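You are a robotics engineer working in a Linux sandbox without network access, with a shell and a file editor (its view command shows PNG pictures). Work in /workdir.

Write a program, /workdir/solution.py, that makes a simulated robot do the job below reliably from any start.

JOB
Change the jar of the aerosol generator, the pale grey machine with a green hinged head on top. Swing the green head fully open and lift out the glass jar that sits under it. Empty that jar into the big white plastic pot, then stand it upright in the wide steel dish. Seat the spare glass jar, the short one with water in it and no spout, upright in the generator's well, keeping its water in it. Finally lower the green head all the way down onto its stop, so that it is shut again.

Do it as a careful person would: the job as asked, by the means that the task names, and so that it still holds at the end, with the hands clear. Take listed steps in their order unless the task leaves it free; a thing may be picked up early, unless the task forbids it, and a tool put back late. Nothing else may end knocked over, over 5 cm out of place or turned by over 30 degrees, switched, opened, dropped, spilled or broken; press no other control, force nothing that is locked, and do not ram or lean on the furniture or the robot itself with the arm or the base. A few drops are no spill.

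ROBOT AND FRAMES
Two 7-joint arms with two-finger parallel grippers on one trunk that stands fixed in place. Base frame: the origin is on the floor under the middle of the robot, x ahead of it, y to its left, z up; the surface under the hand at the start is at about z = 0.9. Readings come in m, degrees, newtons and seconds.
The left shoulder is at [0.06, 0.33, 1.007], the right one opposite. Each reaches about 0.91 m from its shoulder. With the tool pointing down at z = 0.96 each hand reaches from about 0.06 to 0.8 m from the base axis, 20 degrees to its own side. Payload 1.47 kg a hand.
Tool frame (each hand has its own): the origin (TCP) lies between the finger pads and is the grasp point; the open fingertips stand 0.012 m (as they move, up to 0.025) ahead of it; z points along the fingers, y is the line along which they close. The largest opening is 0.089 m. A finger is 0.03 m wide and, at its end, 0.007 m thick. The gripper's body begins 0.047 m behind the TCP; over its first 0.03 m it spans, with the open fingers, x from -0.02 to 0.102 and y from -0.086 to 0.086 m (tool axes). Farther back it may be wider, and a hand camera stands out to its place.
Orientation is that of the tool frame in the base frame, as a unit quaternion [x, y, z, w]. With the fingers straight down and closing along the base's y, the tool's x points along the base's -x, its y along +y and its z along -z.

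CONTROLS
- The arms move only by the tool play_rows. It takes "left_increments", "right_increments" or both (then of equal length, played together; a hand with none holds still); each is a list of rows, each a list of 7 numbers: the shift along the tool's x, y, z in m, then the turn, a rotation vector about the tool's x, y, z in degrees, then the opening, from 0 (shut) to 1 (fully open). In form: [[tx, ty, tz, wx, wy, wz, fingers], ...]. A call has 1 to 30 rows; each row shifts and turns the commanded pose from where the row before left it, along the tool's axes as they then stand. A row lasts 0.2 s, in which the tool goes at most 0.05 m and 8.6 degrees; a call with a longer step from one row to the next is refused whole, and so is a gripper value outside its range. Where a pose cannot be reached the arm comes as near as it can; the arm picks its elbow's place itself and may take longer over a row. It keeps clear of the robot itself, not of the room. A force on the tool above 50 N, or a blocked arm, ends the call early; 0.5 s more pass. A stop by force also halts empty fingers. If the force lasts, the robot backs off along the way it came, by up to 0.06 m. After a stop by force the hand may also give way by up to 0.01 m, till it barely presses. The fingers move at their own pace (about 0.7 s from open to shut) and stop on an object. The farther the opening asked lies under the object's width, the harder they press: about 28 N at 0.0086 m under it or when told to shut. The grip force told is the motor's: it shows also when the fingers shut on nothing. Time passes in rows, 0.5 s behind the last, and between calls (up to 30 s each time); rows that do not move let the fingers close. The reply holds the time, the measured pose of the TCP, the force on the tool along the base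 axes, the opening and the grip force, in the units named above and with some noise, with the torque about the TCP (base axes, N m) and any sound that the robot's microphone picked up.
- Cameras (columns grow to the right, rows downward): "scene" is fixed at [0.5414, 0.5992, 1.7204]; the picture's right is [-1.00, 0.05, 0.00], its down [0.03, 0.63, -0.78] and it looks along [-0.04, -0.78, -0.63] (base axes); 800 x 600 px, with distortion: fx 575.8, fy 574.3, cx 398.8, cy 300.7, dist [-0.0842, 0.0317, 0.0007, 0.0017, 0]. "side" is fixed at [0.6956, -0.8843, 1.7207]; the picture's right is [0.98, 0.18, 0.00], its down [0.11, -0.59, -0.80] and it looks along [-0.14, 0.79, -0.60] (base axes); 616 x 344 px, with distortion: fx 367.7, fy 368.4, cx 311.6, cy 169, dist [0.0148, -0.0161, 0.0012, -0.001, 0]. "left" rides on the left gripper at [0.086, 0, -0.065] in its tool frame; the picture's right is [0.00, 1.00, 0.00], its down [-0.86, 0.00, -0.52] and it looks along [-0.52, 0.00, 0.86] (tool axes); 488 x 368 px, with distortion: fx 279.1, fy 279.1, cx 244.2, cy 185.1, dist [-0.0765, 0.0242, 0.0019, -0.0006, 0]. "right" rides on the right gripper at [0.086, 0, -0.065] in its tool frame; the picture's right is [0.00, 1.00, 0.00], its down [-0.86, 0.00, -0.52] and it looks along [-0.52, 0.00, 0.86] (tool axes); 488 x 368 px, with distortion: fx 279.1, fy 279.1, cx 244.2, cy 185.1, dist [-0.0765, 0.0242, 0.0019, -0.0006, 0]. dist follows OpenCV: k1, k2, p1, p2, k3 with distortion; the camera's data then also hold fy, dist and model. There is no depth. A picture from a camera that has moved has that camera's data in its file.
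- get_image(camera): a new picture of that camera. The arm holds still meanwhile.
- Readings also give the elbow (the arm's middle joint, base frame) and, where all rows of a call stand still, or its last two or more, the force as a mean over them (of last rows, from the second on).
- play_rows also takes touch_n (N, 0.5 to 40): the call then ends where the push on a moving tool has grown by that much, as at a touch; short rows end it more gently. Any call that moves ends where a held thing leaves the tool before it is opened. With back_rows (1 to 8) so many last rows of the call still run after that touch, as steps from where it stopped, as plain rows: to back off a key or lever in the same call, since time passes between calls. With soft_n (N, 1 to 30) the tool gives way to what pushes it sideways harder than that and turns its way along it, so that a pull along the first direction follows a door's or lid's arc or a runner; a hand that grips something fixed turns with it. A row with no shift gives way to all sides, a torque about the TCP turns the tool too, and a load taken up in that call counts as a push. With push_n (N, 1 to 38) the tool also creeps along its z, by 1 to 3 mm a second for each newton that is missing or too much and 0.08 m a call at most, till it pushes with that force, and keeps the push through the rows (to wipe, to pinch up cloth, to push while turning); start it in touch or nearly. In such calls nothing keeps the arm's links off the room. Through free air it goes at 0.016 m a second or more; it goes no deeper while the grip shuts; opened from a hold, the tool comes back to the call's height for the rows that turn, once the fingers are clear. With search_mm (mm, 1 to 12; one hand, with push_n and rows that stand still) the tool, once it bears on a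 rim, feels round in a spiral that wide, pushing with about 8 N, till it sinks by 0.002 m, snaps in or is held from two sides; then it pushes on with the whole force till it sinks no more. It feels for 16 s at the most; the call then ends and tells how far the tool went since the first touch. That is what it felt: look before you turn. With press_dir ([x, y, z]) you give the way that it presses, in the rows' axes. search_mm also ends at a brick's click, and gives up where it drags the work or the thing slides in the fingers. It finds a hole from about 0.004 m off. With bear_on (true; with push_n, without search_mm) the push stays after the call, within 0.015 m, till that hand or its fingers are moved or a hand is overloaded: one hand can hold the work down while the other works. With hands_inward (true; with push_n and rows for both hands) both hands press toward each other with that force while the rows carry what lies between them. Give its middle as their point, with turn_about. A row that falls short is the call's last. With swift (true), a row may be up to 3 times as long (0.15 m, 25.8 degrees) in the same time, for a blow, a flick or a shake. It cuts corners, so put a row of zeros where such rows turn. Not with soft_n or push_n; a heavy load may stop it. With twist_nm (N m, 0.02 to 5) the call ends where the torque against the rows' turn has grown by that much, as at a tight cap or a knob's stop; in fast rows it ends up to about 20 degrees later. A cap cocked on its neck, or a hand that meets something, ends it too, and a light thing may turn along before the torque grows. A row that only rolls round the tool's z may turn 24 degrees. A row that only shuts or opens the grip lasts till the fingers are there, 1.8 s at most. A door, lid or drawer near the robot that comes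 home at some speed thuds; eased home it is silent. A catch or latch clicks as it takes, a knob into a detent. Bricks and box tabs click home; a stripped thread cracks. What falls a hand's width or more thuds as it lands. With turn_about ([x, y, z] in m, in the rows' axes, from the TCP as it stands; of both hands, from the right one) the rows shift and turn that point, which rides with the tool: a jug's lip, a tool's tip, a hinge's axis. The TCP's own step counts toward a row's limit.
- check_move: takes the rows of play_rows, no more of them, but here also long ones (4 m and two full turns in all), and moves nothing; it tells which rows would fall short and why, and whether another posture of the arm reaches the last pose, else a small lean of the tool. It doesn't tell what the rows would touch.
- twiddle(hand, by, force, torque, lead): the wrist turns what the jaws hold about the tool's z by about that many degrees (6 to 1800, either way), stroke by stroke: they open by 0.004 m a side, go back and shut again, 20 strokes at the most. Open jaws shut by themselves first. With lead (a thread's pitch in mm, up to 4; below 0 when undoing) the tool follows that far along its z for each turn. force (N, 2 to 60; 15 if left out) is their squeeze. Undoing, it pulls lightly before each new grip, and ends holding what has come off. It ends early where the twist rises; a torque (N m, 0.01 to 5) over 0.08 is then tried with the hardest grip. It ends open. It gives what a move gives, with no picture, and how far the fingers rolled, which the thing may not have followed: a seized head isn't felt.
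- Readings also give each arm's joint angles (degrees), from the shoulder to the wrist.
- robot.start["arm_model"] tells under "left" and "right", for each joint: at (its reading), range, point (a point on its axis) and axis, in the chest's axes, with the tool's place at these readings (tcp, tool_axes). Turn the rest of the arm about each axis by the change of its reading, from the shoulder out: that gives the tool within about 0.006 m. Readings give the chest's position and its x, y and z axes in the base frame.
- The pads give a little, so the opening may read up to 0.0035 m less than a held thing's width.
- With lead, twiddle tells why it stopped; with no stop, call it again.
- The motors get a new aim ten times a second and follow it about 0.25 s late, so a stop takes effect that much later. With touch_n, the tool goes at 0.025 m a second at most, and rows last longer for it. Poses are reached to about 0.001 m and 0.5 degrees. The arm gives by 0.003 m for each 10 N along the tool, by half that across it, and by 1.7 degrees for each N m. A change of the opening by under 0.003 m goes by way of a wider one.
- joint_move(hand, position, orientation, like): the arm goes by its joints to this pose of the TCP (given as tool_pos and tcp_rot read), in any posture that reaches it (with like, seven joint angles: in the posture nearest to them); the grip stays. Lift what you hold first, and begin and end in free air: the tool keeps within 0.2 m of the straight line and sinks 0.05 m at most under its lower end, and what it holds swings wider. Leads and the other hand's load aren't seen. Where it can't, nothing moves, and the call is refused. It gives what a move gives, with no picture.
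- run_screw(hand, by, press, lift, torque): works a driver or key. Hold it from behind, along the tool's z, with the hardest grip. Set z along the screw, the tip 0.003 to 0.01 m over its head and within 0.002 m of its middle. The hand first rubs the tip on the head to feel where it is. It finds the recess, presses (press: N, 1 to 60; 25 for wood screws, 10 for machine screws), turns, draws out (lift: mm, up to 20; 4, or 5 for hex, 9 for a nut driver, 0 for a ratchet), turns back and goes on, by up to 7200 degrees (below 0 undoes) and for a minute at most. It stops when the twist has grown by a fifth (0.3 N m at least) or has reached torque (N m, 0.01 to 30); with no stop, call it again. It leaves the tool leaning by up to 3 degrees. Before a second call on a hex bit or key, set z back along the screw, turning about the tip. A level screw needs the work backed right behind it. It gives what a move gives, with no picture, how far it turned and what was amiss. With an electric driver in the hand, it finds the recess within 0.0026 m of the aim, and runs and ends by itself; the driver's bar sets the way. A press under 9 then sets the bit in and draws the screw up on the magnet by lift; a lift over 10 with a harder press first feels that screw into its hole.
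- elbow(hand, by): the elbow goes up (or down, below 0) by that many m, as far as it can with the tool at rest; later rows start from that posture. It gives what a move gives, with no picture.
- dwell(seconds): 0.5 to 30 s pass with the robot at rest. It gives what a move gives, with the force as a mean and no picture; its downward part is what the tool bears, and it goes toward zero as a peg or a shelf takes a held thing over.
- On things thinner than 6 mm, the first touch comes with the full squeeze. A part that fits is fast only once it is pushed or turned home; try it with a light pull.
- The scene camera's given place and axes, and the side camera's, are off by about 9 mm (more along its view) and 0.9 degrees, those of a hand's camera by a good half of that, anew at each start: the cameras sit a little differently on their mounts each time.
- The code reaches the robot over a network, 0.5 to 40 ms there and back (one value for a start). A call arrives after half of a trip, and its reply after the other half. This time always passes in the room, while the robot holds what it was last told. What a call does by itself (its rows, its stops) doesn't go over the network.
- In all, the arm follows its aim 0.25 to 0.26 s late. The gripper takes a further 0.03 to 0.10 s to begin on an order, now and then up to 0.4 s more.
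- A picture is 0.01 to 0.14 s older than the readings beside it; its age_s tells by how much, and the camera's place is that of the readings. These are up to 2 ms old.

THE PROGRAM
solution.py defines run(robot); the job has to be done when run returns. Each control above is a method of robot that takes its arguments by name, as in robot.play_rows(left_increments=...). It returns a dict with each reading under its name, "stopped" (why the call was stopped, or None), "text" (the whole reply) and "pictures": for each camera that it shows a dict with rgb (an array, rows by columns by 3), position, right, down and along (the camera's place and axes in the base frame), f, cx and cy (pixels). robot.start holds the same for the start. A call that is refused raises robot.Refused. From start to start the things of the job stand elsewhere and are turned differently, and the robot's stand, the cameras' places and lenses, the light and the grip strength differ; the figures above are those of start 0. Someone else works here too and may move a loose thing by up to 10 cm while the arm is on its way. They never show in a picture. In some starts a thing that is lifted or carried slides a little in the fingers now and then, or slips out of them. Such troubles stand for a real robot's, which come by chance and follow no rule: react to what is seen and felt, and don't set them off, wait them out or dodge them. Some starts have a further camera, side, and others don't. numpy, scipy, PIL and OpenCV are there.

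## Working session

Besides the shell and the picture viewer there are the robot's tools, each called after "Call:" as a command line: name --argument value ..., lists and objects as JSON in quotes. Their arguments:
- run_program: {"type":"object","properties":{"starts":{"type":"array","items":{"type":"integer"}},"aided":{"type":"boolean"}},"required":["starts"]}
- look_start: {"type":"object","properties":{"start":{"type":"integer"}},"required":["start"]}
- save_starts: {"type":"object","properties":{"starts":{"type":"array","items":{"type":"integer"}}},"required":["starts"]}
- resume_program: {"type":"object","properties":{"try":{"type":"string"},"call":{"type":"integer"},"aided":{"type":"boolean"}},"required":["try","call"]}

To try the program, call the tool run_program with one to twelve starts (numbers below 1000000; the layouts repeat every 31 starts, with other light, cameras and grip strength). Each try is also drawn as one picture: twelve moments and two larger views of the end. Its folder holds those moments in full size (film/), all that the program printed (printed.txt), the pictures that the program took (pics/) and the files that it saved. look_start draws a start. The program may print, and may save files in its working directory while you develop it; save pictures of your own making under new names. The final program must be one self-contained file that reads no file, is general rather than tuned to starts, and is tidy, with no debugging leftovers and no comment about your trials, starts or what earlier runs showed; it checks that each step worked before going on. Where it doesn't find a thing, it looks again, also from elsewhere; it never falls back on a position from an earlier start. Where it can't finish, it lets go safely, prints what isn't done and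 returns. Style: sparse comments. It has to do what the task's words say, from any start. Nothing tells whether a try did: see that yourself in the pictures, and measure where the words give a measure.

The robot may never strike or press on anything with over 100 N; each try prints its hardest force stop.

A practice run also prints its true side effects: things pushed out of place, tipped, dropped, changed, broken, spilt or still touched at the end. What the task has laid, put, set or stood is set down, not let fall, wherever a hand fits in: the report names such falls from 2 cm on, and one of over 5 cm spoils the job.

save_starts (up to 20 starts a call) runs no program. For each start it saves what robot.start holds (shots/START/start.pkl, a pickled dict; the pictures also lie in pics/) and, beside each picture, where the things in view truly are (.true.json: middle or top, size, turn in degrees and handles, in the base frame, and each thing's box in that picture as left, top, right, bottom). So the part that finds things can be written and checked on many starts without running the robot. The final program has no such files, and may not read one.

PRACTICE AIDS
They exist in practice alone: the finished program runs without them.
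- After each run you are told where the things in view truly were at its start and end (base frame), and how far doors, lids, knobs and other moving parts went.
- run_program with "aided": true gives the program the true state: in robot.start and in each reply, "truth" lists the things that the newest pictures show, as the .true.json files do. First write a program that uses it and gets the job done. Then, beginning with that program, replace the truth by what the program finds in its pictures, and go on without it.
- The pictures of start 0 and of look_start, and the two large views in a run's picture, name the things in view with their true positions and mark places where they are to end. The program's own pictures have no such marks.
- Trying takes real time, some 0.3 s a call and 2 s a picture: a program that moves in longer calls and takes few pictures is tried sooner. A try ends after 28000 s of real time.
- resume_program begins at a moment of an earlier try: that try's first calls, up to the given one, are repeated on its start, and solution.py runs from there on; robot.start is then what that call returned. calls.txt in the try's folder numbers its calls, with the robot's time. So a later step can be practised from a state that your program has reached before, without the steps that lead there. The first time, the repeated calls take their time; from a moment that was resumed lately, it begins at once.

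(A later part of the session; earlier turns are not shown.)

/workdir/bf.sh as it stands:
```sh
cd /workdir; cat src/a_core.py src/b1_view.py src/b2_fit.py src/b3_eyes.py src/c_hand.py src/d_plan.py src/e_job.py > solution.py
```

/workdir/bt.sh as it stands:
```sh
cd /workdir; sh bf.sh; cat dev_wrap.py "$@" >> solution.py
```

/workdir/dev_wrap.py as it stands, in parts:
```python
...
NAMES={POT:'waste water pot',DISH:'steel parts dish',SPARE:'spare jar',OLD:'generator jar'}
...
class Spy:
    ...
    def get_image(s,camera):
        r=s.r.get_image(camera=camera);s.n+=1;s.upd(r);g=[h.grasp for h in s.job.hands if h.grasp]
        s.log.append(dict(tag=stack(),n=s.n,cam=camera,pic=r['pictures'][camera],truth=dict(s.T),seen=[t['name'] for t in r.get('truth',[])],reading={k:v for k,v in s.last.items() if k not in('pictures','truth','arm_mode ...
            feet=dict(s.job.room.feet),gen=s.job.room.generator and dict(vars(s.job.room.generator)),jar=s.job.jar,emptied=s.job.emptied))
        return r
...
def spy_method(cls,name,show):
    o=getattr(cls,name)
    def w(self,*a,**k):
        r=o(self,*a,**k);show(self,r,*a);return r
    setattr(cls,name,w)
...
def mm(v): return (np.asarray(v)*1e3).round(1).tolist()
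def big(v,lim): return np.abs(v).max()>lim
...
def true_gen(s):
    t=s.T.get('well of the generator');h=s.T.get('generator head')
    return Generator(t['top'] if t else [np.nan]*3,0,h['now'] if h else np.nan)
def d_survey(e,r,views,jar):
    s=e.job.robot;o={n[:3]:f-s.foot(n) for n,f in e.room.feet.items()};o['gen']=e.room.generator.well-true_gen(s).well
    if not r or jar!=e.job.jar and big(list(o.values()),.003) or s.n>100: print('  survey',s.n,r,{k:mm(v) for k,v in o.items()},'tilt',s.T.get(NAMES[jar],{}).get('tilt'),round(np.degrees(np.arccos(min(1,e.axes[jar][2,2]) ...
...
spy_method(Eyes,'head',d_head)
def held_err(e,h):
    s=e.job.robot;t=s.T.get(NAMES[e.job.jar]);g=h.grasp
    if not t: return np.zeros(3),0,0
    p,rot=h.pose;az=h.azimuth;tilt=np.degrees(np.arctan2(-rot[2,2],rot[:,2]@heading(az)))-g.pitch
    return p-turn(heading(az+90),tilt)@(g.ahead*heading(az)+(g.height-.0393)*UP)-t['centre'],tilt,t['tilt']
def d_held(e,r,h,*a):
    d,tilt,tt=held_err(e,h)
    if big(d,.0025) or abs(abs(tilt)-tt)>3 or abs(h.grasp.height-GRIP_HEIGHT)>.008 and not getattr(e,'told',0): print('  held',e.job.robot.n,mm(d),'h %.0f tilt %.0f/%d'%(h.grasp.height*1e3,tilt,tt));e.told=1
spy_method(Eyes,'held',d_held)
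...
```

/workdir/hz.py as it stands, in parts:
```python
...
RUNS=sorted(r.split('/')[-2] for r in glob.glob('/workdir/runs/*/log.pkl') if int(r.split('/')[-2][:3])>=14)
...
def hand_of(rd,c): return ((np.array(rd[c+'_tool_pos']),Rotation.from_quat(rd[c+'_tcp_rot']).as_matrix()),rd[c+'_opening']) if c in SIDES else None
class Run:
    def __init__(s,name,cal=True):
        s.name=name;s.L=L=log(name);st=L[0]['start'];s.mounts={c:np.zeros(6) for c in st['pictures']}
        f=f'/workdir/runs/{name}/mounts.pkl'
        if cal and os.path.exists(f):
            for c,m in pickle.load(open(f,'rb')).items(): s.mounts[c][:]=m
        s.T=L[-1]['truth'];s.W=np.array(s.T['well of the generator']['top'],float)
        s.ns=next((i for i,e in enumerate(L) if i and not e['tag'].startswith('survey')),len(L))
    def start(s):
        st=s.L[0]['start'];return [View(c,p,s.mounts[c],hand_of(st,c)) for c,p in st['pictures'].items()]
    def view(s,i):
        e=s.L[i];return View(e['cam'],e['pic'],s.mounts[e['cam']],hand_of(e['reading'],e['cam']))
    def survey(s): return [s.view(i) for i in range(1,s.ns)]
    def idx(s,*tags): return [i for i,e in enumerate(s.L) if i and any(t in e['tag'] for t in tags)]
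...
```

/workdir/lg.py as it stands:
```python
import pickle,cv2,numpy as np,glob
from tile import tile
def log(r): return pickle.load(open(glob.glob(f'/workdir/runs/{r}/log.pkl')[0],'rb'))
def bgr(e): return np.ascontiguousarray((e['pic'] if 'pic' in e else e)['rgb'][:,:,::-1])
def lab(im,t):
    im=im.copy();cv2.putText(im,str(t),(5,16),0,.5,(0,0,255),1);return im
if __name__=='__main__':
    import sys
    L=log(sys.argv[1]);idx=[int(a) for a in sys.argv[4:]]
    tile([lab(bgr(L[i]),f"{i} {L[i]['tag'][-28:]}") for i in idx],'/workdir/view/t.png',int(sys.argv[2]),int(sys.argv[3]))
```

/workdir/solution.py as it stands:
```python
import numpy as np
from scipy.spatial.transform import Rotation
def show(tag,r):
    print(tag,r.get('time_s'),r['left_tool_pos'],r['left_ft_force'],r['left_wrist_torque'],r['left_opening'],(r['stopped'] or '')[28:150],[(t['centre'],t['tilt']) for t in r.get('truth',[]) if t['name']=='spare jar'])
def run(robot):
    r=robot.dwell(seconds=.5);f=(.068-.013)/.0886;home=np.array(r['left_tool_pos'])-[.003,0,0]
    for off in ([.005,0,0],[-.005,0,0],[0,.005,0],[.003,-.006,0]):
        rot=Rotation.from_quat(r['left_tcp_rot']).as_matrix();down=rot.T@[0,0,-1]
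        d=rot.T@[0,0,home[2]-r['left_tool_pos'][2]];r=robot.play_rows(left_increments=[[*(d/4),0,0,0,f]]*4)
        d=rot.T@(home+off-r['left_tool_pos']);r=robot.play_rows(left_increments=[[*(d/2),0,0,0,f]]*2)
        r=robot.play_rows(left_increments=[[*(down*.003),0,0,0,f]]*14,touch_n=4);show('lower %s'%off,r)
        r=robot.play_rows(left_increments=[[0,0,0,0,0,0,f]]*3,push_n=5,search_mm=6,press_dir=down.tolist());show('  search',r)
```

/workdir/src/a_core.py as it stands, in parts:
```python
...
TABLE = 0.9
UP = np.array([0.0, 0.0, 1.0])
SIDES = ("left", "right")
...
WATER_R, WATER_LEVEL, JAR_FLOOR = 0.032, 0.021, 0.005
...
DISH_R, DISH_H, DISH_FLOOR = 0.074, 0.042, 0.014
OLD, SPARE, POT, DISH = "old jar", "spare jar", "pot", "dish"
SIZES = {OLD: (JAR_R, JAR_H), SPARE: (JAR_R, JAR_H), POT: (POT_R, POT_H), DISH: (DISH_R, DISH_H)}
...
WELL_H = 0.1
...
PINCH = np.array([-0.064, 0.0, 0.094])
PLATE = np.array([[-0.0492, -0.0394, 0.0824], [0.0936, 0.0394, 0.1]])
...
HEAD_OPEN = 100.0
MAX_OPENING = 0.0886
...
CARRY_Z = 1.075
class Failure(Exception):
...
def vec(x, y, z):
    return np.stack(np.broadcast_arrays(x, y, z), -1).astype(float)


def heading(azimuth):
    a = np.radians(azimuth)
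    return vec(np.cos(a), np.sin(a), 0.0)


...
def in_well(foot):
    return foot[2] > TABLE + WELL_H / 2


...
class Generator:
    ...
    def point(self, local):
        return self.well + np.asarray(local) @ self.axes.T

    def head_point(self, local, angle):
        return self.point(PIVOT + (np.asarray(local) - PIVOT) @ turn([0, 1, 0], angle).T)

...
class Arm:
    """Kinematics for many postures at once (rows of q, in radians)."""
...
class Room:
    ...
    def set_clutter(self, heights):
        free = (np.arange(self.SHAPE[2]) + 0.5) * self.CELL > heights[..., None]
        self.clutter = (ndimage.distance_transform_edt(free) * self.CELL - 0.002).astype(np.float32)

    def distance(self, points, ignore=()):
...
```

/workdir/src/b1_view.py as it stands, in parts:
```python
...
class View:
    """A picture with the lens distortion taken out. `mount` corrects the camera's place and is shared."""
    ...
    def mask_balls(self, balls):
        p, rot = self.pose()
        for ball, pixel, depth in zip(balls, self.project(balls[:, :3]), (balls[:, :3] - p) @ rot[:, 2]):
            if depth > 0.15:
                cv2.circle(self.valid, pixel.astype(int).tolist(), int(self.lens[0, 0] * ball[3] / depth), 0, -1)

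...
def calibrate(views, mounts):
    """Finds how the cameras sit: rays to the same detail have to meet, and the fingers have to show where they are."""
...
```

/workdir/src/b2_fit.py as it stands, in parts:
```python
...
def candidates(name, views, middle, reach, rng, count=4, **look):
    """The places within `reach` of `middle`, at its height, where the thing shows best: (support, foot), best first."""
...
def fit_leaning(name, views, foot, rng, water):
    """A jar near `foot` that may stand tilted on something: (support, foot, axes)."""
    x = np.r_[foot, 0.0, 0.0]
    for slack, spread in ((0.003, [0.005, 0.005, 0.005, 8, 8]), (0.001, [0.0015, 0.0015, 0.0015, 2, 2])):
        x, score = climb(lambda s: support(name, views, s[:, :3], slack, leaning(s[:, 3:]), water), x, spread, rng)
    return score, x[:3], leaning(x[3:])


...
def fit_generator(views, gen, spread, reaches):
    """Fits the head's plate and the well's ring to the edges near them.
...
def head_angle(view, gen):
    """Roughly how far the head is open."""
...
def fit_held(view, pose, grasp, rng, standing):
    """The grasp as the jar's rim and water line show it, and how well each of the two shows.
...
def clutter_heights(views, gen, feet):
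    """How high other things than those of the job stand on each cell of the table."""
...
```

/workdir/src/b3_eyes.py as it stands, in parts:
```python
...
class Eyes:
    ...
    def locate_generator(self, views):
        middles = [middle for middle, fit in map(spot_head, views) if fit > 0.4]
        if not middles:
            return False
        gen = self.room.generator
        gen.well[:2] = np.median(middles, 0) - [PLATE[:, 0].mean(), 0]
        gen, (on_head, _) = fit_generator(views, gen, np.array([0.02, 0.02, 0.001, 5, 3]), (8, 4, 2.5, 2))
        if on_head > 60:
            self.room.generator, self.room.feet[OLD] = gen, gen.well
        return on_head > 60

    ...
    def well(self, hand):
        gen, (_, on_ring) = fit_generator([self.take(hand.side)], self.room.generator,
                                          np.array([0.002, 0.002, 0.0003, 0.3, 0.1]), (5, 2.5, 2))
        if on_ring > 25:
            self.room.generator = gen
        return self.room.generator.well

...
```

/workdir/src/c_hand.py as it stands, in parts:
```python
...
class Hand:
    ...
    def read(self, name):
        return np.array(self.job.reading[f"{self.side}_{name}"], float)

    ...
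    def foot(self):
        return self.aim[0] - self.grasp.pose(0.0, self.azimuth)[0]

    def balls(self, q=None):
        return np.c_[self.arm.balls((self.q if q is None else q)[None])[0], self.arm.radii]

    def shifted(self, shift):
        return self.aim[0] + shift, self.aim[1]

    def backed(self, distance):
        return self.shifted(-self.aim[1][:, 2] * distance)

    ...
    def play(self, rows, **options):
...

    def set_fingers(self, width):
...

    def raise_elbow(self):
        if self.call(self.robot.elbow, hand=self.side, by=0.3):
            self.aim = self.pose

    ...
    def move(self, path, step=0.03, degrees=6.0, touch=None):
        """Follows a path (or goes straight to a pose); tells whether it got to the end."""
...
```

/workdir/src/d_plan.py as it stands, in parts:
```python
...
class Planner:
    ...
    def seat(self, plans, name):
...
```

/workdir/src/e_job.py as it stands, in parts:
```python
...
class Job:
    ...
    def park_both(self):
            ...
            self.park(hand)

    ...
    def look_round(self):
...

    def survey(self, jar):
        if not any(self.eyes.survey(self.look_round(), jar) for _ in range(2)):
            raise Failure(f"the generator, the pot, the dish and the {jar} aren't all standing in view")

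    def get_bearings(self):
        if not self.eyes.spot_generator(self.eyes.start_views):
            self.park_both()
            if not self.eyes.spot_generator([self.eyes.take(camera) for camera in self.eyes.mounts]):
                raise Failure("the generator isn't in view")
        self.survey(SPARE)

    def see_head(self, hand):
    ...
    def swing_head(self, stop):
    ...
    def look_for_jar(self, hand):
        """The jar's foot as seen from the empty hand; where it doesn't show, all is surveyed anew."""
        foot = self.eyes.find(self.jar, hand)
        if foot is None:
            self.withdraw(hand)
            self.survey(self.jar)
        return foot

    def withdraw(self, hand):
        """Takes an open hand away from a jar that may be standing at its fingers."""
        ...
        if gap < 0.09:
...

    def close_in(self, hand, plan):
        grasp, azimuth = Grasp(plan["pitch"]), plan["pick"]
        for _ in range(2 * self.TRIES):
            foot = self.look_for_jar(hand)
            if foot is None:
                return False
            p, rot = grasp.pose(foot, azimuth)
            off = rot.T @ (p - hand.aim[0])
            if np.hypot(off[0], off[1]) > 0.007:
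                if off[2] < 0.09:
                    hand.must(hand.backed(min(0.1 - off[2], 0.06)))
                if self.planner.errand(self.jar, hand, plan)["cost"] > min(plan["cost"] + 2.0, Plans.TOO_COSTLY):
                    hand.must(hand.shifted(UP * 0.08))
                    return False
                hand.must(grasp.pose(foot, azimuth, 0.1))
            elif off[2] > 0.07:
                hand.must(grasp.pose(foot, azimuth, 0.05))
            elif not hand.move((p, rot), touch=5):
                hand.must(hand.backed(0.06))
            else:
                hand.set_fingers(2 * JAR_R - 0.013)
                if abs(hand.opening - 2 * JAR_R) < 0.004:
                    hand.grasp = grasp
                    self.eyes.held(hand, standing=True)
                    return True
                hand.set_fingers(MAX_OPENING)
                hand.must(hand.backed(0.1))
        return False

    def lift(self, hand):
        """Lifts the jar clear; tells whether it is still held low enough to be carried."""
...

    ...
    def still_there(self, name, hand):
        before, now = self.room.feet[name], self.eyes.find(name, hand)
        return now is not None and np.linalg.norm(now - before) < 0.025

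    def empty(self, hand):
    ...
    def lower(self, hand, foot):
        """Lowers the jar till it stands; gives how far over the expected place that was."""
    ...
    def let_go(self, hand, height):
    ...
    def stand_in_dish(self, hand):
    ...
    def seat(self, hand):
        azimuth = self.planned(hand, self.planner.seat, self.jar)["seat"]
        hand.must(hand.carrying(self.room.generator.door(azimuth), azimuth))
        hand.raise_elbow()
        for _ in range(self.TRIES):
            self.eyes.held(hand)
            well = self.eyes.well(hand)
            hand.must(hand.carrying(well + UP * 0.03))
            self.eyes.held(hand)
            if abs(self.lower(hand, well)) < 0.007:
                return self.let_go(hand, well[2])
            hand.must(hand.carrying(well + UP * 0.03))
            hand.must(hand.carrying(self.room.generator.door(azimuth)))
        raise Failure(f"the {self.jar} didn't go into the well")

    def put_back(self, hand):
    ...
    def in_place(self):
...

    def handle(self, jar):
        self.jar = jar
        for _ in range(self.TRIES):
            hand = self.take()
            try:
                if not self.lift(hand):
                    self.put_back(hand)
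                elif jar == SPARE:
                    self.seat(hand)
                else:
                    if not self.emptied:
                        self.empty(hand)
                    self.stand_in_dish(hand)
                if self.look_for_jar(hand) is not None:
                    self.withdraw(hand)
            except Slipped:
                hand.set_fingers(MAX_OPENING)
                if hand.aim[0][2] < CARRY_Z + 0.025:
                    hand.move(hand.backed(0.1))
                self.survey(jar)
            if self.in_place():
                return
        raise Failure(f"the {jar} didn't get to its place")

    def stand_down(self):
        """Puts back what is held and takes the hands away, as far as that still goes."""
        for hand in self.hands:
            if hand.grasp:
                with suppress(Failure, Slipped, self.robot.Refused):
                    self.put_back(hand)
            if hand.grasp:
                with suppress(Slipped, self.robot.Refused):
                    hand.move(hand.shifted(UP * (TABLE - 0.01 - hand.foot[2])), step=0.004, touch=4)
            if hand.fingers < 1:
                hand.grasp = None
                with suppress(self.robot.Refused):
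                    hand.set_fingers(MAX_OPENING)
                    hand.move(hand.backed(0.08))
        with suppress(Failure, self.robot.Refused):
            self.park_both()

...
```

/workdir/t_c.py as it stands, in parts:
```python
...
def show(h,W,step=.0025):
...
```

```bash
cd /workdir && python - <<'EOF'
s=open('src/c_hand.py').read()
s=s.replace('''    def raise_elbow(self):''','''    def feel_down(self):
        """Feels round under a light push for the hole that the held thing has just missed."""
        self.play([[0, 0, 0, 0, 0, 0, self.fingers]] * 3, push_n=5, search_mm=6, press_dir=(-UP @ self.aim[1]).tolist())
        self.aim = self.pose

    def raise_elbow(self):''')
open('src/c_hand.py','w').write(s)
s=open('src/e_job.py').read()
s=s.replace('''            if abs(self.lower(hand, well)) < 0.007:
                return self.let_go(hand, well[2])
''','''            height = self.lower(hand, well)
            if height > 0.007:
                hand.feel_down()
                height = hand.foot[2] - well[2]
            if abs(height) < 0.007:
                return self.let_go(hand, well[2])
''')
open('src/e_job.py','w').write(s)
s=open('src/b3_eyes.py').read()
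s=s.replace("[0.02, 0.02, 0.001, 5, 3]","[0.02, 0.02, 0.0001, 5, 3]")
open('src/b3_eyes.py','w').write(s)
EOF
cat > dev_moved.py <<'EOF'

_gb=Job.get_bearings
def gb(j):
    _gb(j);rng=np.random.default_rng(int(j.room.feet[POT][0]*1e4))
    for n in (POT,DISH,SPARE):
        for _ in range(200):
            f=j.room.feet[n]+heading(rng.uniform(0,360))*.09
            if j.room.distance((f+UP*.08)[None],(n,))[0]>SIZES[n][0]*.9 and f[0]>j.room.generator.well[0]-.51: j.room.feet[n]=f;print('faked',n,f-j.robot.foot(n));break
Job.get_bearings=gb
EOF
sh bt.sh dev_moved.py
```

```text
(no output)
```

Call:
run_program --starts '[1,5,7,8]' --aided true

```text
start 1: the program ran to its end; ended at 413 s after 225 calls; force stops 0; side effects: none; picture: runs/020_start1/film.png
truly, at the start (base frame, m): generator head middle [0.774, 0.01, 1.091], turned to -0.0 degrees (shut 0.0, open 100.0); generator jar middle [0.755, 0.01, 1.039], turned -90.0 degrees; waste water pot middle [0.365, -0.466, 0.965], turned -14.0 degrees; steel parts dish middle [0.29, 0.034, 0.921], turned 156.0 degrees; spare jar middle [0.446, 0.395, 0.939], turned 51.0 degrees; well of the generator top [0.755, 0.01, 1.0], turned -90.0 degrees
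truly, at the end (base frame, m): generator head middle [0.774, 0.01, 1.091], turned to -0.0 degrees (shut 0.0, open 100.0); generator jar middle [0.288, 0.033, 0.953], turned 22.0 degrees; waste water pot middle [0.365, -0.466, 0.965], turned -14.0 degrees; steel parts dish middle [0.29, 0.034, 0.921], turned 156.0 degrees; spare jar middle [0.754, 0.011, 1.039], turned -5.0 degrees; well of the generator top [0.755, 0.01, 1.0], turned -90.0 degrees
truly, parts that move: generator head turns from 0 (shut) to 100 (open) degrees: -0 at the start, -0 to 100 on the way, -0 at the end; cleaner spray trigger turns from 0 (shut) to 20 (open) degrees: -0 at the start, -0 to -0 on the way, -0 at the end; generator switch turns from -12 (shut) to 12 (open) degrees: -12 at the start, -12 to -12 on the way, -12 at the end; lab balance tare button slides from 0 (shut) to 2 (open) mm: -0 at the start, -0 to -0 on the way, -0 at the end; lab balance side door slides from 0 (shut) to 108 (open) mm: 0 at the start, 0 to 0 on the way, 0 at the end; fan speed dial turns from -120 (shut) to 120 (open) degrees: -120 at the start, -120 to -120 on the way, -120 at the end; fan switch turns from -12 (shut) to 12 (open) degrees: -12 at the start, -12 to -12 on the way, -12 at the end
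faked pot [-0.0329 -0.0838  0.0001]
faked dish [0.012  0.0895 0.0001]
faked spare jar [-0.0432 -0.0778  0.0001]
  held 161 [0.2, -0.1, -3.1] h 79 tilt 0/0
cpu 84 pics 56

start 5: the program ran to its end; ended at 334 s after 204 calls; force stops 0; side effects: none; picture: runs/020_start5/film.png
truly, at the start (base frame, m): generator head middle [0.824, 0.16, 1.091], turned to -0.0 degrees (shut 0.0, open 100.0); generator jar middle [0.805, 0.16, 1.039], turned -90.0 degrees; waste water pot middle [0.419, -0.165, 0.965], turned -91.0 degrees; steel parts dish middle [0.384, 0.103, 0.921], turned -25.0 degrees; spare jar middle [0.558, 0.319, 0.939], turned 95.0 degrees; well of the generator top [0.805, 0.16, 1.0], turned -90.0 degrees; absolute filter middle [0.595, -0.31, 0.95], turned -86.0 degrees; coarse filter middle [0.615, -0.405, 0.95], turned -99.0 degrees; clogged filter middle [0.62, -0.22, 0.95], turned -77.0 degrees
truly, at the end (base frame, m): generator head middle [0.824, 0.16, 1.091], turned to -0.0 degrees (shut 0.0, open 100.0); generator jar middle [0.386, 0.104, 0.953], turned -64.0 degrees; waste water pot middle [0.419, -0.165, 0.965], turned -91.0 degrees; steel parts dish middle [0.384, 0.103, 0.921], turned -25.0 degrees; spare jar middle [0.805, 0.158, 1.039], turned 65.0 degrees; well of the generator top [0.805, 0.16, 1.0], turned -90.0 degrees
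truly, parts that move: generator head turns from 0 (shut) to 100 (open) degrees: -0 at the start, -0 to 100 on the way, -0 at the end; cleaner spray trigger turns from 0 (shut) to 20 (open) degrees: -0 at the start, -0 to -0 on the way, -0 at the end; generator switch turns from -12 (shut) to 12 (open) degrees: -12 at the start, -12 to -12 on the way, -12 at the end; fan speed dial turns from -120 (shut) to 120 (open) degrees: -120 at the start, -120 to -120 on the way, -120 at the end; fan switch turns from -12 (shut) to 12 (open) degrees: -12 at the start, -12 to -12 on the way, -12 at the end; lab balance tare button slides from 0 (shut) to 2 (open) mm: -0 at the start, -0 to -0 on the way, -0 at the end; lab balance side door slides from 0 (shut) to 108 (open) mm: 0 at the start, 0 to 0 on the way, 0 at the end
faked pot [0.0524 0.0726 0.0002]
faked dish [ 0.0578 -0.0685  0.0002]
faked spare jar [-0.0606  0.0663  0.0002]
cpu 61 pics 51

start 7: the program ran to its end; ended at 367 s after 221 calls; force stops 0; side effects: none; picture: runs/020_start7/film.png
truly, at the start (base frame, m): generator head middle [0.724, 0.26, 1.091], turned to -0.0 degrees (shut 0.0, open 100.0); generator jar middle [0.705, 0.26, 1.039], turned -90.0 degrees; waste water pot middle [0.327, -0.134, 0.965], turned -167.0 degrees; steel parts dish middle [0.286, 0.111, 0.921], turned -134.0 degrees; spare jar middle [0.292, 0.392, 0.939], turned 150.0 degrees; well of the generator top [0.705, 0.26, 1.0], turned -90.0 degrees; coarse filter middle [0.515, -0.305, 0.95], turned -99.0 degrees; absolute filter middle [0.495, -0.21, 0.95], turned -86.0 degrees; clogged filter middle [0.52, -0.12, 0.95], turned -77.0 degrees
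truly, at the end (base frame, m): generator head middle [0.724, 0.26, 1.091], turned to -0.0 degrees (shut 0.0, open 100.0); generator jar middle [0.288, 0.111, 0.953], turned -162.0 degrees; waste water pot middle [0.327, -0.134, 0.965], turned -166.0 degrees; steel parts dish middle [0.286, 0.111, 0.921], turned -134.0 degrees; spare jar middle [0.706, 0.261, 1.039], turned -160.0 degrees; well of the generator top [0.705, 0.26, 1.0], turned -90.0 degrees
truly, parts that move: generator head turns from 0 (shut) to 100 (open) degrees: -0 at the start, -0 to 100 on the way, -0 at the end; cleaner spray trigger turns from 0 (shut) to 20 (open) degrees: -0 at the start, -0 to -0 on the way, -0 at the end; generator switch turns from -12 (shut) to 12 (open) degrees: -12 at the start, -12 to -12 on the way, -12 at the end; fan speed dial turns from -120 (shut) to 120 (open) degrees: -120 at the start, -120 to -120 on the way, -120 at the end; fan switch turns from -12 (shut) to 12 (open) degrees: -12 at the start, -12 to -12 on the way, -12 at the end; lab balance side door slides from 0 (shut) to 108 (open) mm: 0 at the start, 0 to 0 on the way, 0 at the end
faked pot [-0.0693 -0.0568  0.0005]
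faked dish [ 0.0837 -0.0349  0.0005]
faked spare jar [-0.0646 -0.062   0.0005]
  held 157 [0.7, 0.8, -1.6] h 66 tilt 0/0
cpu 62 pics 56

start 8: the program ran to its end; ended at 441 s after 211 calls; force stops 0; side effects: none; picture: runs/020_start8/film.png
truly, at the start (base frame, m): generator head middle [0.724, -0.04, 1.091], turned to -0.0 degrees (shut 0.0, open 100.0); generator jar middle [0.705, -0.04, 1.039], turned -90.0 degrees; waste water pot middle [0.233, -0.448, 0.965], turned -3.0 degrees; steel parts dish middle [0.251, 0.062, 0.921], turned 95.0 degrees; spare jar middle [0.535, 0.117, 0.939], turned -167.0 degrees; well of the generator top [0.705, -0.04, 1.0], turned -90.0 degrees
truly, at the end (base frame, m): generator head middle [0.807, -0.04, 1.159], turned to 100.0 degrees (shut 0.0, open 100.0); generator jar middle [0.704, -0.04, 1.039], turned -89.0 degrees; waste water pot middle [0.233, -0.448, 0.965], turned -3.0 degrees; steel parts dish middle [0.251, 0.062, 0.921], turned 95.0 degrees; spare jar middle [0.25, 0.061, 0.953], turned -30.0 degrees; well of the generator top [0.705, -0.04, 1.0], turned -90.0 degrees
truly, parts that move: generator head turns from 0 (shut) to 100 (open) degrees: -0 at the start, -0 to 100 on the way, 100 at the end; cleaner spray trigger turns from 0 (shut) to 20 (open) degrees: -0 at the start, -0 to -0 on the way, -0 at the end; generator switch turns from -12 (shut) to 12 (open) degrees: -12 at the start, -12 to -12 on the way, -12 at the end; fan speed dial turns from -120 (shut) to 120 (open) degrees: -120 at the start, -120 to -120 on the way, -120 at the end; fan switch turns from -12 (shut) to 12 (open) degrees: -12 at the start, -12 to -12 on the way, -12 at the end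; lab balance side door slides from 0 (shut) to 108 (open) mm: 0 at the start, 0 to 0 on the way, 0 at the end; lab balance tare button slides from 0 (shut) to 2 (open) mm: -0 at the start, -0 to -0 on the way, -0 at the end
faked pot [-0.0261 -0.0865  0.0001]
faked dish [0.0816 0.0374 0.0001]
faked spare jar [0.0393 0.0817 0.0001]
  held 97 [0.3, 0.4, 3.4] h 46 tilt 0/0
 * 99 handle.lift.move t 204.1 r [0.6206, -0.0273, 1.106] op 0.0546 stopped in row 8 (right hand): the held thing left the tool; the commanded  []
  survey 154 True {'old': [-168.9, 158.1, -101.1], 'pot': [-1.0, 0.1, -1.1], 'dis': [-1.8, 0.4, -1.1], 'spa': [39.3, 81.7, 0.1], 'gen': [0.1, 0.1, -1.1]} tilt 0 0
reach 164 left 3.1 [0.5, 0.9, 0.0, 0.0] pit35 pic34 pou-74 asi64 dow-162
  find 165 old jar [-168.3, 157.9, -101.1]
  find 167 old jar [-169.2, 155.8, -101.1]
  held 170 [-168.2, 155.0, -98.1] h 46 tilt 0/0
  held 173 [-167.2, 155.0, 76.4] h 47 tilt 0/0
  held 176 [-505.3, -288.0, 80.4] h 47 tilt -1/0
  held 180 [-522.9, -405.2, 59.8] h 47 tilt -0/0
  held 190 [-523.2, -406.1, 80.4] h 47 tilt -0/0
  held 193 [-367.1, 92.2, 75.3] h 51 tilt -1/0
  held 198 [-457.6, 100.6, -24.9] h 51 tilt -0/0
  find 206 old jar [-454.3, 103.1, -86.0]
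Stopped: no free way for either arm. Not done: seat the spare jar; shut the head.
cpu 123 pics 46
```

```bash
cd /workdir && cat > src/b3_eyes.py <<'EOF'


# ---------------------------------------------------------------- looking

class Eyes:
    SURE = {POT: 0.24, DISH: 0.3, OLD: 0.35, SPARE: 0.35}

    def __init__(self, job):
        self.job, self.room, self.rng = job, job.room, job.rng
        pictures = job.robot.start["pictures"]
        self.mounts = {camera: np.zeros(6) for camera in pictures}
        self.start_views = [self.view(camera, picture) for camera, picture in pictures.items()]
        self.calibrated = False
        self.axes = dict.fromkeys(SIZES, np.eye(3))

    def view(self, camera, picture):
        hands = {hand.side: (hand.pose, hand.opening) for hand in self.job.hands}
        view = View(camera, picture, self.mounts[camera], hands.get(camera))
        for hand in self.job.hands:
            view.mask_balls(hand.balls())
        return view

    def take(self, camera):
        return self.view(camera, self.job.robot.get_image(camera=camera)["pictures"][camera])

    def take_fixed(self):
        return [self.take(camera) for camera in self.mounts if camera not in SIDES]

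    def water(self, name):
        return None if name == OLD and self.job.emptied else WATER_LEVEL

    def spot_generator(self, views):
        middle, fit = max(map(spot_head, views), key=lambda spot: spot[1])
        if fit > 0.35:
            self.room.generator = Generator([middle[0] - PLATE[:, 0].mean(), middle[1], TABLE + WELL_H], 0.0)
        return fit > 0.35

    def locate_generator(self, views):
        middles = [middle for middle, fit in map(spot_head, views) if fit > 0.4]
        if not middles:
            return False
        gen = self.room.generator
        gen.well[:2] = np.median(middles, 0) - [PLATE[:, 0].mean(), 0]
        gen, (on_head, _) = fit_generator(views, gen, np.array([0.02, 0.02, 0.0001, 5, 3]), (8, 4, 2.5, 2))
        if on_head > 60:
            self.room.generator, self.room.feet[OLD] = gen, gen.well
        return on_head > 60

    def survey(self, views):
        """Finds the things of the job and the clutter in pictures from all round; gives what didn't show."""
        room = self.room
        if not self.calibrated:
            calibrate(views + self.start_views, self.mounts)
            views = views + [view for view in self.start_views if view.hand]
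            self.calibrated = self.locate_generator(views)
        if not self.calibrated:
            return "generator"
        for name in (POT, DISH):
            score, foot = self.on_table(name, views)[0]
            if score < self.SURE[name]:
                return name
            room.feet[name] = foot
        # The jars look alike, so the one whose place is known has to be accounted for first.
        for name in sorted((OLD, SPARE), key=lambda jar: jar not in room.feet):
            foot = room.feet.get(name)
            covered = foot is not None and in_well(foot) and room.generator.angle < HEAD_OPEN / 2
            if not (covered or foot is not None and self.near(name, views) or self.anywhere(name, views)):
                return name
        room.set_clutter(clutter_heights(views, room.generator, room.feet))
        return None

    def on_table(self, name, views):
        middle = vec(*self.room.generator.point([-0.29, 0, 0])[:2], TABLE)
        return candidates(name, views, middle, (0.32, 0.66), self.rng, 5, water=self.water(name))

    def credible(self, name, score, foot):
        """Not the place of the other jar, nor, unless it shows clearly, that of something else."""
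        other = self.room.feet.get({OLD: SPARE, SPARE: OLD}.get(name))
        if other is not None and np.linalg.norm(foot - other) < 0.05:
            return False
        return (score > 1.5 * self.SURE[name] or self.room.clutter is None
                or self.room.distance((foot + UP * 0.06)[None], (name, "head"))[0] > 0.015)

    def anywhere(self, name, views):
        """Looks for a jar on the table, in the well and in the dish."""
        feet, water = self.room.feet, self.water(name)
        found = self.on_table(name, views)
        for place, reach in ((self.room.generator.well, 0.004), (feet[DISH] + UP * DISH_FLOOR, 0.04)):
            found += candidates(name, views, place, (reach, reach), self.rng, 1, water=water)
        found = [(score, foot, np.eye(3)) for score, foot in found if self.credible(name, score, foot)]
        if all(score < 1.3 * self.SURE[name] for score, _, _ in found):
            found = [fit_leaning(name, views, foot, self.rng, water) for _, foot, _ in found]
        for score, foot, axes in sorted(found, key=lambda item: -item[0]):
            if score > self.SURE[name] and axes[2, 2] > np.cos(np.radians(25)):
                feet[name], self.axes[name] = foot, axes
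                return True
        return False

    def near(self, name, views):
        """Looks for a thing at and round its last place."""
        sure, look = self.SURE[name], dict(axes=self.axes[name], water=self.water(name))
        stayed, here = candidates(name, views, self.room.feet[name], (0.004, 0.004), self.rng, 1, **look)[0]
        if stayed < 1.4 * sure:
            for score, foot in candidates(name, views, self.room.feet[name], (0.12, 0.12), self.rng, **look):
                if score > max(sure, stayed + 0.08) and self.credible(name, score, foot):
                    stayed, here = score, foot
        if stayed > 0.6 * sure:
            self.room.feet[name] = here
        return stayed > 0.6 * sure

    def find(self, name, hand):
        views = [self.take(hand.side)]
        if hand.grasp:
            self.held(hand, views[0])
            views += self.take_fixed()
        return self.near(name, views)

    def head(self, hand):
        view, gen = self.take(hand.side), self.room.generator
        angle, spread = head_angle(view, gen), np.array([0.0015, 0.0015, 0.0007, 0.4, 3])
        fits = [fit_generator([view], Generator(gen.well, gen.yaw, angle + off), spread, (5, 2.5, 2)) for off in (0, -4, 4)]
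        gen, (on_head, _) = max(fits, key=lambda fit: fit[1][0])
        if on_head > 15:
            self.room.generator = gen
        return on_head > 15

    def well(self, hand):
        gen = self.room.generator
        gen.well = vec(*gen.well[:2], TABLE + WELL_H)
        gen, (_, on_ring) = fit_generator([self.take(hand.side)], gen, np.array([0.003, 0.003, 0.0002, 0.3, 0.1]), (5, 2.5, 2))
        if on_ring > 25:
            self.room.generator = gen
        return self.room.generator.well

    def held(self, hand, view=None, standing=False):
        """Sees how the jar sits in the fingers."""
        grasp, rim, _ = fit_held(view or self.take(hand.side), hand.pose, hand.grasp, self.rng, standing)
        if rim > 0.3:
            hand.grasp = grasp

    def shows_water(self, hand):
        return fit_held(self.take(hand.side), hand.pose, hand.grasp, self.rng, False)[2] > 0.55
EOF
python - <<'EOF'
s=open('src/e_job.py').read()
def rep(a,b):
    global s
    assert s.count(a)==1,a
    s=s.replace(a,b)
rep('''    def survey(self, jar):
        if not any(self.eyes.survey(self.look_round(), jar) for _ in range(2)):
            raise Failure(f"the generator, the pot, the dish and the {jar} aren't all standing in view")

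    def get_bearings(self):
        if not self.eyes.spot_generator(self.eyes.start_views):
            self.park_both()
            if not self.eyes.spot_generator([self.eyes.take(camera) for camera in self.eyes.mounts]):
                raise Failure("the generator isn't in view")
        self.survey(SPARE)
''','''    def survey(self):
        if not (self.room.generator or self.eyes.spot_generator(self.eyes.start_views)):
            self.park_both()
            if not self.eyes.spot_generator([self.eyes.take(camera) for camera in self.eyes.mounts]):
                raise Failure("the generator isn't in view")
        missing = self.eyes.survey(self.look_round())
        if missing:
            raise Failure(f"the {missing} isn't standing anywhere in view")
''')
rep('''        """The jar's foot as seen from the empty hand; where it doesn't show, all is surveyed anew."""
        foot = self.eyes.find(self.jar, hand)
        if foot is None:
            self.withdraw(hand)
            self.survey(self.jar)
        return foot
''','''        """Tells whether the jar shows from the empty hand; where it doesn't, all is surveyed anew."""
        if self.eyes.find(self.jar, hand):
            return True
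        self.withdraw(hand)
        self.survey()
        return False
''')
rep('''            foot = self.look_for_jar(hand)
            if foot is None:
                return False
''','''            if not self.look_for_jar(hand):
                return False
            foot = self.room.feet[self.jar]
''')
rep('''        before, now = self.room.feet[name], self.eyes.find(name, hand)
        return now is not None and np.linalg.norm(now - before) < 0.025
''','''        before = self.room.feet[name]
        return self.eyes.find(name, hand) and np.linalg.norm(self.room.feet[name] - before) < 0.025
''')
a=s.index("    def handle(self, jar):");
s=s[:a]+'''    def handle(self, jar):
        self.jar = jar
        for _ in range(self.TRIES):
            if self.in_place():
                return
            hand = self.take()
            try:
                if not self.lift(hand):
                    self.put_back(hand)
                elif jar == SPARE:
                    self.seat(hand)
                else:
                    if not self.emptied:
                        self.empty(hand)
                    self.stand_in_dish(hand)
            except Slipped:
                self.let_slip(hand)
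                self.survey()
            else:
                if self.look_for_jar(hand):
                    self.withdraw(hand)
        if not self.in_place():
            raise Failure(f"the {jar} didn't get to its place")

    def let_slip(self, hand):
        """Forgets where the jar was and draws the opened fingers away from where it may have landed."""
        self.room.feet.pop(self.jar)
        hand.grasp = None
        hand.set_fingers(MAX_OPENING)
        if hand.aim[0][2] < CARRY_Z + 0.025:
            hand.move(hand.backed(0.1))

    def stand_down(self):
        """Puts back what is held and takes the hands away, as far as that still goes."""
        for hand in self.hands:
            if hand.grasp:
                with suppress(Failure, Slipped, self.robot.Refused):
                    self.put_back(hand)
                    continue
                with suppress(Slipped, self.robot.Refused):
                    if hand.grasp:
                        hand.move(hand.shifted(UP * (TABLE - 0.01 - hand.foot[2])), step=0.004, touch=4)
                self.let_slip(hand)
            elif hand.fingers < 1:
                hand.set_fingers(MAX_OPENING)
                hand.move(hand.backed(0.06))
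        with suppress(Failure, self.robot.Refused):
            self.park_both()


def run(robot):
    job = Job(robot)
    steps = [("open the head", lambda: job.swing_head(HEAD_OPEN)),
             ("empty the old jar and stand it in the dish", lambda: job.handle(OLD)),
             ("seat the spare jar", lambda: job.handle(SPARE)),
             ("shut the head", lambda: job.swing_head(0.0))]
    for _ in range(3):
        try:
            job.survey()
            while steps:
                steps[0][1]()
                del steps[0]
        except (Failure, robot.Refused) as reason:
            print(f"Held up: {reason}.")
        job.stand_down()
        if not steps:
            return
    print(f"Not done: {'; '.join(name for name, _ in steps)}.")
'''
open('src/e_job.py','w').write(s)
s=open('dev_wrap.py').read()
a=s.index("def d_survey");b=s.index("def held_err")
s=s[:a]+'''def d_survey(e,r,views):
    s=e.job.robot;o={n[:3]:f-s.foot(n) for n,f in e.room.feet.items()};o['gen']=e.room.generator.well-true_gen(s).well;jar=e.job.jar
    if r or big(list(o.values()),.003) or s.n>100: print('  survey',s.n,r,{k:mm(v) for k,v in o.items() if big(v,.002)},'tilt',s.T.get(NAMES[jar],{}).get('tilt'),round(np.degrees(np.arccos(min(1,e.axes[jar][2,2])))))
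spy_method(Eyes,'survey',d_survey)
def d_find(e,r,n,h):
    s=e.job.robot;d=e.room.feet[n]-s.foot(n)
    if not r or big(d,.005 if n in RIMS else .0035): print('  find',s.n,n,r,mm(d))
spy_method(Eyes,'find',d_find)
def d_head(e,r,h):
    s=e.job.robot;t=true_gen(s);g=e.room.generator
    d=g.head_point(PINCH,g.angle)-t.head_point(PINCH,t.angle)
    if not r or big(d,.0025): print('  head',s.n,r,mm(d),round(g.angle,1),t.angle)
spy_method(Eyes,'head',d_head)
'''+s[b:]
s=s.replace("if big(d,.0025) or abs(abs(tilt)","if big(d[:2],.003) or abs(d[2])>.004 or abs(abs(tilt)")
open('dev_wrap.py','w').write(s)
s=open('dev_moved.py').read()
s=s.replace("Job.get_bearings","Job.survey").replace("    _gb(j);rng","    first=j.room.clutter is None;_gb(j)\n    if not first: return\n    rng")
open('dev_moved.py','w').write(s)
EOF
cat > t_lost.py <<'EOF'
"""replays a later survey of a run"""
from hz import *
exec(open('src/c_hand.py').read()+open('src/d_plan.py').read()+open('src/e_job.py').read())
class Rb: pass
R=Run(sys.argv[1]);rb=Rb();rb.start=R.L[0]['start'];j=Job(rb);e=j.eyes
ii=[i for i in R.idx('look_round') if i>=R.ns];groups=np.split(ii,np.nonzero(np.diff(ii)>1)[0]+1)
for g in groups:
    l=R.L[g[0]];j.room.generator=Generator(l['gen']['well'],l['gen']['yaw'],l['gen']['angle']);j.room.feet=dict(l['feet']);j.jar,j.emptied=l['jar'],l['emptied'];e.calibrated=True
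    j.room.set_clutter(clutter_heights(R.survey(),j.room.generator,{n:R.foot(R.ns-1,n) for n in NAMES}));j.room.feet.pop(j.jar,0)
    V=[R.view(i) for i in g];print(e.survey(V),{n:((f-R.foot(g[-1],n))*1e3).round(1) for n,f in j.room.feet.items()},e.axes[j.jar][2])
    for n in (OLD,SPARE): print(n,'true place',candidates(n,V,R.foot(g[-1],n),(.004,.004),j.rng,1,water=e.water(n))[0][0],[(round(float(s),2),round(float(fit_leaning(n,V,f,j.rng,e.water(n))[0]),2),bool(e.credible(n,s,f))) for s,f in e.on_table(n,V)])
EOF
for r in 020_start8 017_start13 017_start0; do python t_lost.py $r; done
```

```text
spare jar {'pot': array([-1. , -0.1,  0. ]), 'dish': array([-1.3,  0.3,  0. ]), 'old jar': array([-170.2,  157.9, -100. ])} [0. 0. 1.]
old jar true place 0.25419365137951466 [(0.66, 0.66, True), (0.28, 0.33, True), (0.24, 0.33, True), (0.23, 0.3, True), (0.23, 0.3, True)]
spare jar true place 0.6588340681021406 [(0.66, 0.66, False), (0.28, 0.31, True), (0.24, 0.31, True), (0.23, 0.3, True), (0.23, 0.31, True)]
None {'pot': array([-0.7,  0.2,  0. ]), 'dish': array([-1.4,  0.2,  0. ]), 'spare jar': array([-0.5,  1.2,  0.1]), 'old jar': array([-1.7,  0.7, -0.2])} [-0.0338 -0.0211  0.9992]
old jar true place 0.4500274998986051 [(0.67, 0.67, False), (0.27, 0.32, True), (0.25, 0.26, True), (0.24, 0.31, True), (0.22, 0.3, True)]
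spare jar true place 0.6665088059919854 [(0.67, 0.67, True), (0.27, 0.34, True), (0.25, 0.26, True), (0.24, 0.32, True), (0.22, 0.29, True)]
spare jar {'pot': array([ 0.1, -0.7,  0. ]), 'dish': array([0.7, 0.2, 0. ]), 'old jar': array([-386.4,   15.5, -100. ])} [0. 0. 1.]
old jar true place 0.18243732156003603 [(0.68, 0.69, True), (0.31, 0.35, True), (0.27, 0.33, True), (0.22, 0.26, True), (0.21, 0.25, True)]
spare jar true place 0.6791020271898888 [(0.68, 0.69, False), (0.31, 0.35, True), (0.27, 0.33, True), (0.22, 0.27, True), (0.21, 0.24, True)]
None {'old jar': array([-0.2,  0.3,  0. ]), 'pot': array([ 0.1, -0.5,  0. ]), 'dish': array([0.6, 0.2, 0. ]), 'spare jar': array([0.6, 0.1, 0. ])} [0. 0. 1.]
old jar true place 0.5466042313462924 [(0.68, 0.7, False), (0.41, 0.56, True), (0.27, 0.37, True), (0.23, 0.34, False), (0.21, 0.32, False)]
spare jar true place 0.6829466555179998 [(0.68, 0.69, True), (0.44, 0.45, False), (0.32, 0.37, False), (0.32, 0.35, True), (0.28, 0.33, True)]
spare jar {'pot': array([ 0.3, -0.3,  0. ]), 'dish': array([1. , 0.2, 0. ]), 'old jar': array([-302.8,  211.5, -100. ])} [0. 0. 1.]
old jar true place 0.26745464924537327 [(0.69, 0.69, True), (0.27, 0.34, True), (0.24, 0.33, True), (0.24, 0.28, True), (0.23, 0.25, True)]
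spare jar true place 0.6851664044863932 [(0.69, 0.69, False), (0.27, 0.34, True), (0.24, 0.3, True), (0.24, 0.29, True), (0.23, 0.25, True)]
None {'pot': array([ 0.1, -0.2,  0. ]), 'dish': array([ 1., -0.,  0.]), 'spare jar': array([ 1.8, -0.8,  1.6]), 'old jar': array([ 1.1, -0.7,  0. ])} [0. 0. 1.]
old jar true place 0.594644669025499 [(0.68, 0.69, False), (0.35, 0.61, True), (0.29, 0.35, False), (0.28, 0.38, False), (0.26, 0.35, False)]
spare jar true place 0.6812475820907462 [(0.68, 0.68, True), (0.42, 0.45, False), (0.24, 0.32, True), (0.23, 0.28, True), (0.23, 0.31, False)]
```

```bash
cd /workdir && python - <<'EOF'
s=open('hz.py').read()
s=s.replace("not e['tag'].startswith('survey')","not e['tag'].startswith(('survey','get_bearings'))")
s=s.replace('''        e=s.L[i];return View(e['cam'],e['pic'],s.mounts[e['cam']],hand_of(e['reading'],e['cam']))''','''        e=s.L[i];v=View(e['cam'],e['pic'],s.mounts[e['cam']],hand_of(e['reading'],e['cam']))
        if not hasattr(s,'arms'): s.arms={h:Arm(s.L[0]['start'],h) for h in SIDES}
        for h,a in s.arms.items(): v.mask_balls(np.c_[a.balls(np.radians(e['reading'][h+'_joint angles'])[None])[0],a.radii])
        return v''')
open('hz.py','w').write(s)
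EOF
cat > t_m.py <<'EOF'
"""support at the true place / best false place / support left at a place 8 cm off, for every find"""
from hz import *
rng=np.random.default_rng(0);S={}
for r in sys.argv[1:] or [r for r in RUNS if int(r[:3])>=17 and r!='020_start8']:
    R=Run(r);L=R.L;look=0
    for i in R.idx('find'):
        e=L[i]
        if e['cam'] not in SIDES: continue
        n=POT if 'empty' in e['tag'] else DISH if 'dish.still' in e['tag'] else e['jar'];V=[R.view(i)]
        k=i+1
        while k<len(L) and 'take_fixed' in L[k]['tag'] and 'find' in L[k]['tag']: V.append(R.view(k));k+=1
        f=R.foot(i,n);w=None if n==OLD and e['emptied'] else WATER_LEVEL
        a,p=candidates(n,V,f,(.004,.004),rng,1,water=w)[0];b=max([s for s,q in candidates(n,V,f,(.12,.12),rng,water=w) if np.linalg.norm(q-f)>.012]+[0])
        c=max(candidates(n,V,f+heading(rng.uniform(0,360))*rng.uniform(.04,.1),(.004,.004),rng,1,water=w)[0][0] for _ in range(3))
        near=np.linalg.norm((V[0].hand[0][0]-f)[:2])<.07
        S.setdefault((n,'well' if in_well(f) else 'dish' if f[2]>.905 else '',bool(near)),[]).append((a,b,c,a-b,np.linalg.norm(p-f)*1e3))
for k,v in sorted(S.items()): v=np.array(v);print(k,len(v),'true min %.2f med %.2f | false max %.2f | stale max %.2f | margin min %.2f | err max %.1f'%(v[:,0].min(),np.median(v[:,0]),v[:,1].max(),v[:,2].max(),v[:,3].min(),v[:,4].max()))
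EOF
python t_m.py; python - <<'EOF'
from hz import *
rng=np.random.default_rng(0)
for r in ('017_start0','017_start13','020_start8'):
    R=Run(r);V=[R.view(i) for i in R.idx('look_round') if i>R.ns];print(r,[round(float(candidates(OLD,V,R.W,(.004,.004),rng,1,water=w)[0][0]),2) for w in(WATER_LEVEL,None)])
EOF
```

```text
('dish', '', False) 10 true min 0.36 med 0.41 | false max 0.12 | stale max 0.22 | margin min 0.27 | err max 1.9
('dish', '', True) 9 true min 0.25 med 0.33 | false max 0.16 | stale max 0.20 | margin min 0.13 | err max 1.9
('old jar', 'dish', False) 10 true min 0.47 med 0.54 | false max 0.33 | stale max 0.33 | margin min 0.14 | err max 3.0
('old jar', 'dish', True) 1 true min 0.58 med 0.58 | false max 0.16 | stale max 0.12 | margin min 0.42 | err max 0.6
('old jar', 'well', False) 7 true min 0.42 med 0.50 | false max 0.18 | stale max 0.13 | margin min 0.30 | err max 2.3
('old jar', 'well', True) 7 true min 0.41 med 0.48 | false max 0.17 | stale max 0.15 | margin min 0.26 | err max 1.6
('pot', '', False) 8 true min 0.31 med 0.35 | false max 0.10 | stale max 0.12 | margin min 0.23 | err max 1.4
('pot', '', True) 9 true min 0.29 med 0.31 | false max 0.10 | stale max 0.10 | margin min 0.22 | err max 1.9
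('spare jar', '', False) 14 true min 0.53 med 0.62 | false max 0.21 | stale max 0.16 | margin min 0.39 | err max 1.5
('spare jar', '', True) 11 true min 0.57 med 0.62 | false max 0.19 | stale max 0.15 | margin min 0.44 | err max 1.6
('spare jar', 'well', False) 7 true min 0.43 med 0.47 | false max 0.19 | stale max 0.13 | margin min 0.28 | err max 3.3
017_start0 [0.02, 0.08]
017_start13 [0.02, 0.09]
020_start8 [0.37, 0.34]
```

```bash
cd /workdir && python - <<'EOF'
s=open('src/b3_eyes.py').read()
def rep(a,b):
    global s
    assert s.count(a)==1,a
    s=s.replace(a,b)
rep("SURE = {POT: 0.24, DISH: 0.3, OLD: 0.35, SPARE: 0.35}","""# The support that a thing needs where it is expected; elsewhere it needs CLEARLY times as much.
    SURE = {POT: 0.18, DISH: 0.21, OLD: 0.3, SPARE: 0.3}
    CLEARLY = 1.4""")
rep("if score < self.SURE[name]:\n                return name","if score < self.CLEARLY * self.SURE[name]:\n                return name")
rep("return (score > 1.5 * self.SURE[name] or","return (score > 1.8 * self.SURE[name] or")
a=s.index("    def anywhere");b=s.index("    def find(")
s=s[:a]+'''    def anywhere(self, name, views):
        """Looks for a jar on the table, in the dish and in the well, whose ring hides much of it."""
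        feet, water, needed = self.room.feet, self.water(name), self.CLEARLY * self.SURE[name]
        found = self.on_table(name, views)
        for place, reach, hidden in ((feet[DISH] + UP * DISH_FLOOR, 0.04, 0.0), (self.room.generator.well, 0.004, 0.17)):
            score, foot = candidates(name, views, place, (reach, reach), self.rng, 1, water=water)[0]
            found.append((score + hidden, foot))
        found = [(score, foot, np.eye(3)) for score, foot in found if self.credible(name, score, foot)]
        if not any(score > needed + 0.08 or score > needed and in_well(foot) for score, foot, _ in found):
            found = [fit_leaning(name, views, foot, self.rng, water) for _, foot, _ in found]
        for score, foot, axes in sorted(found, key=lambda item: -item[0]):
            if score > needed and axes[2, 2] > np.cos(np.radians(25)):
                feet[name], self.axes[name] = foot, axes
                return True
        return False

    def near(self, name, views):
        """Looks for a thing at and round its last place."""
        sure, look = self.SURE[name], dict(axes=self.axes[name], water=self.water(name))
        best, place = candidates(name, views, self.room.feet[name], (0.004, 0.004), self.rng, 1, **look)[0]
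        if best < self.CLEARLY * sure:
            for score, foot in candidates(name, views, self.room.feet[name], (0.12, 0.12), self.rng, **look):
                if score > max(1.15 * sure, best + 0.04) and self.credible(name, score, foot):
                    best, place = score, foot
        if best > sure:
            self.room.feet[name] = place
        return best > sure

'''+s[b:]
open('src/b3_eyes.py','w').write(s)
EOF
for r in 020_start8 017_start13 017_start0; do python t_lost.py $r | head -1; done; sh bt.sh
```

```text
None {'pot': array([-1. , -0.1,  0. ]), 'dish': array([-1.3,  0.3,  0. ]), 'old jar': array([-170.4,  158.1, -100. ]), 'spare jar': array([ 166.5, -157.4,  100. ])} [0. 0. 1.]
None {'old jar': array([-0.1,  0.2,  0. ]), 'pot': array([ 0.1, -0.5,  0. ]), 'dish': array([0.6, 0.1, 0. ]), 'spare jar': array([0.7, 0.2, 0. ])} [0. 0. 1.]
None {'pot': array([ 0.1, -0.2,  0. ]), 'dish': array([ 0.9, -0.2,  0. ]), 'spare jar': array([ 1.7, -0.8,  1.6]), 'old jar': array([ 1. , -0.8,  0. ])} [0. 0. 1.]
```

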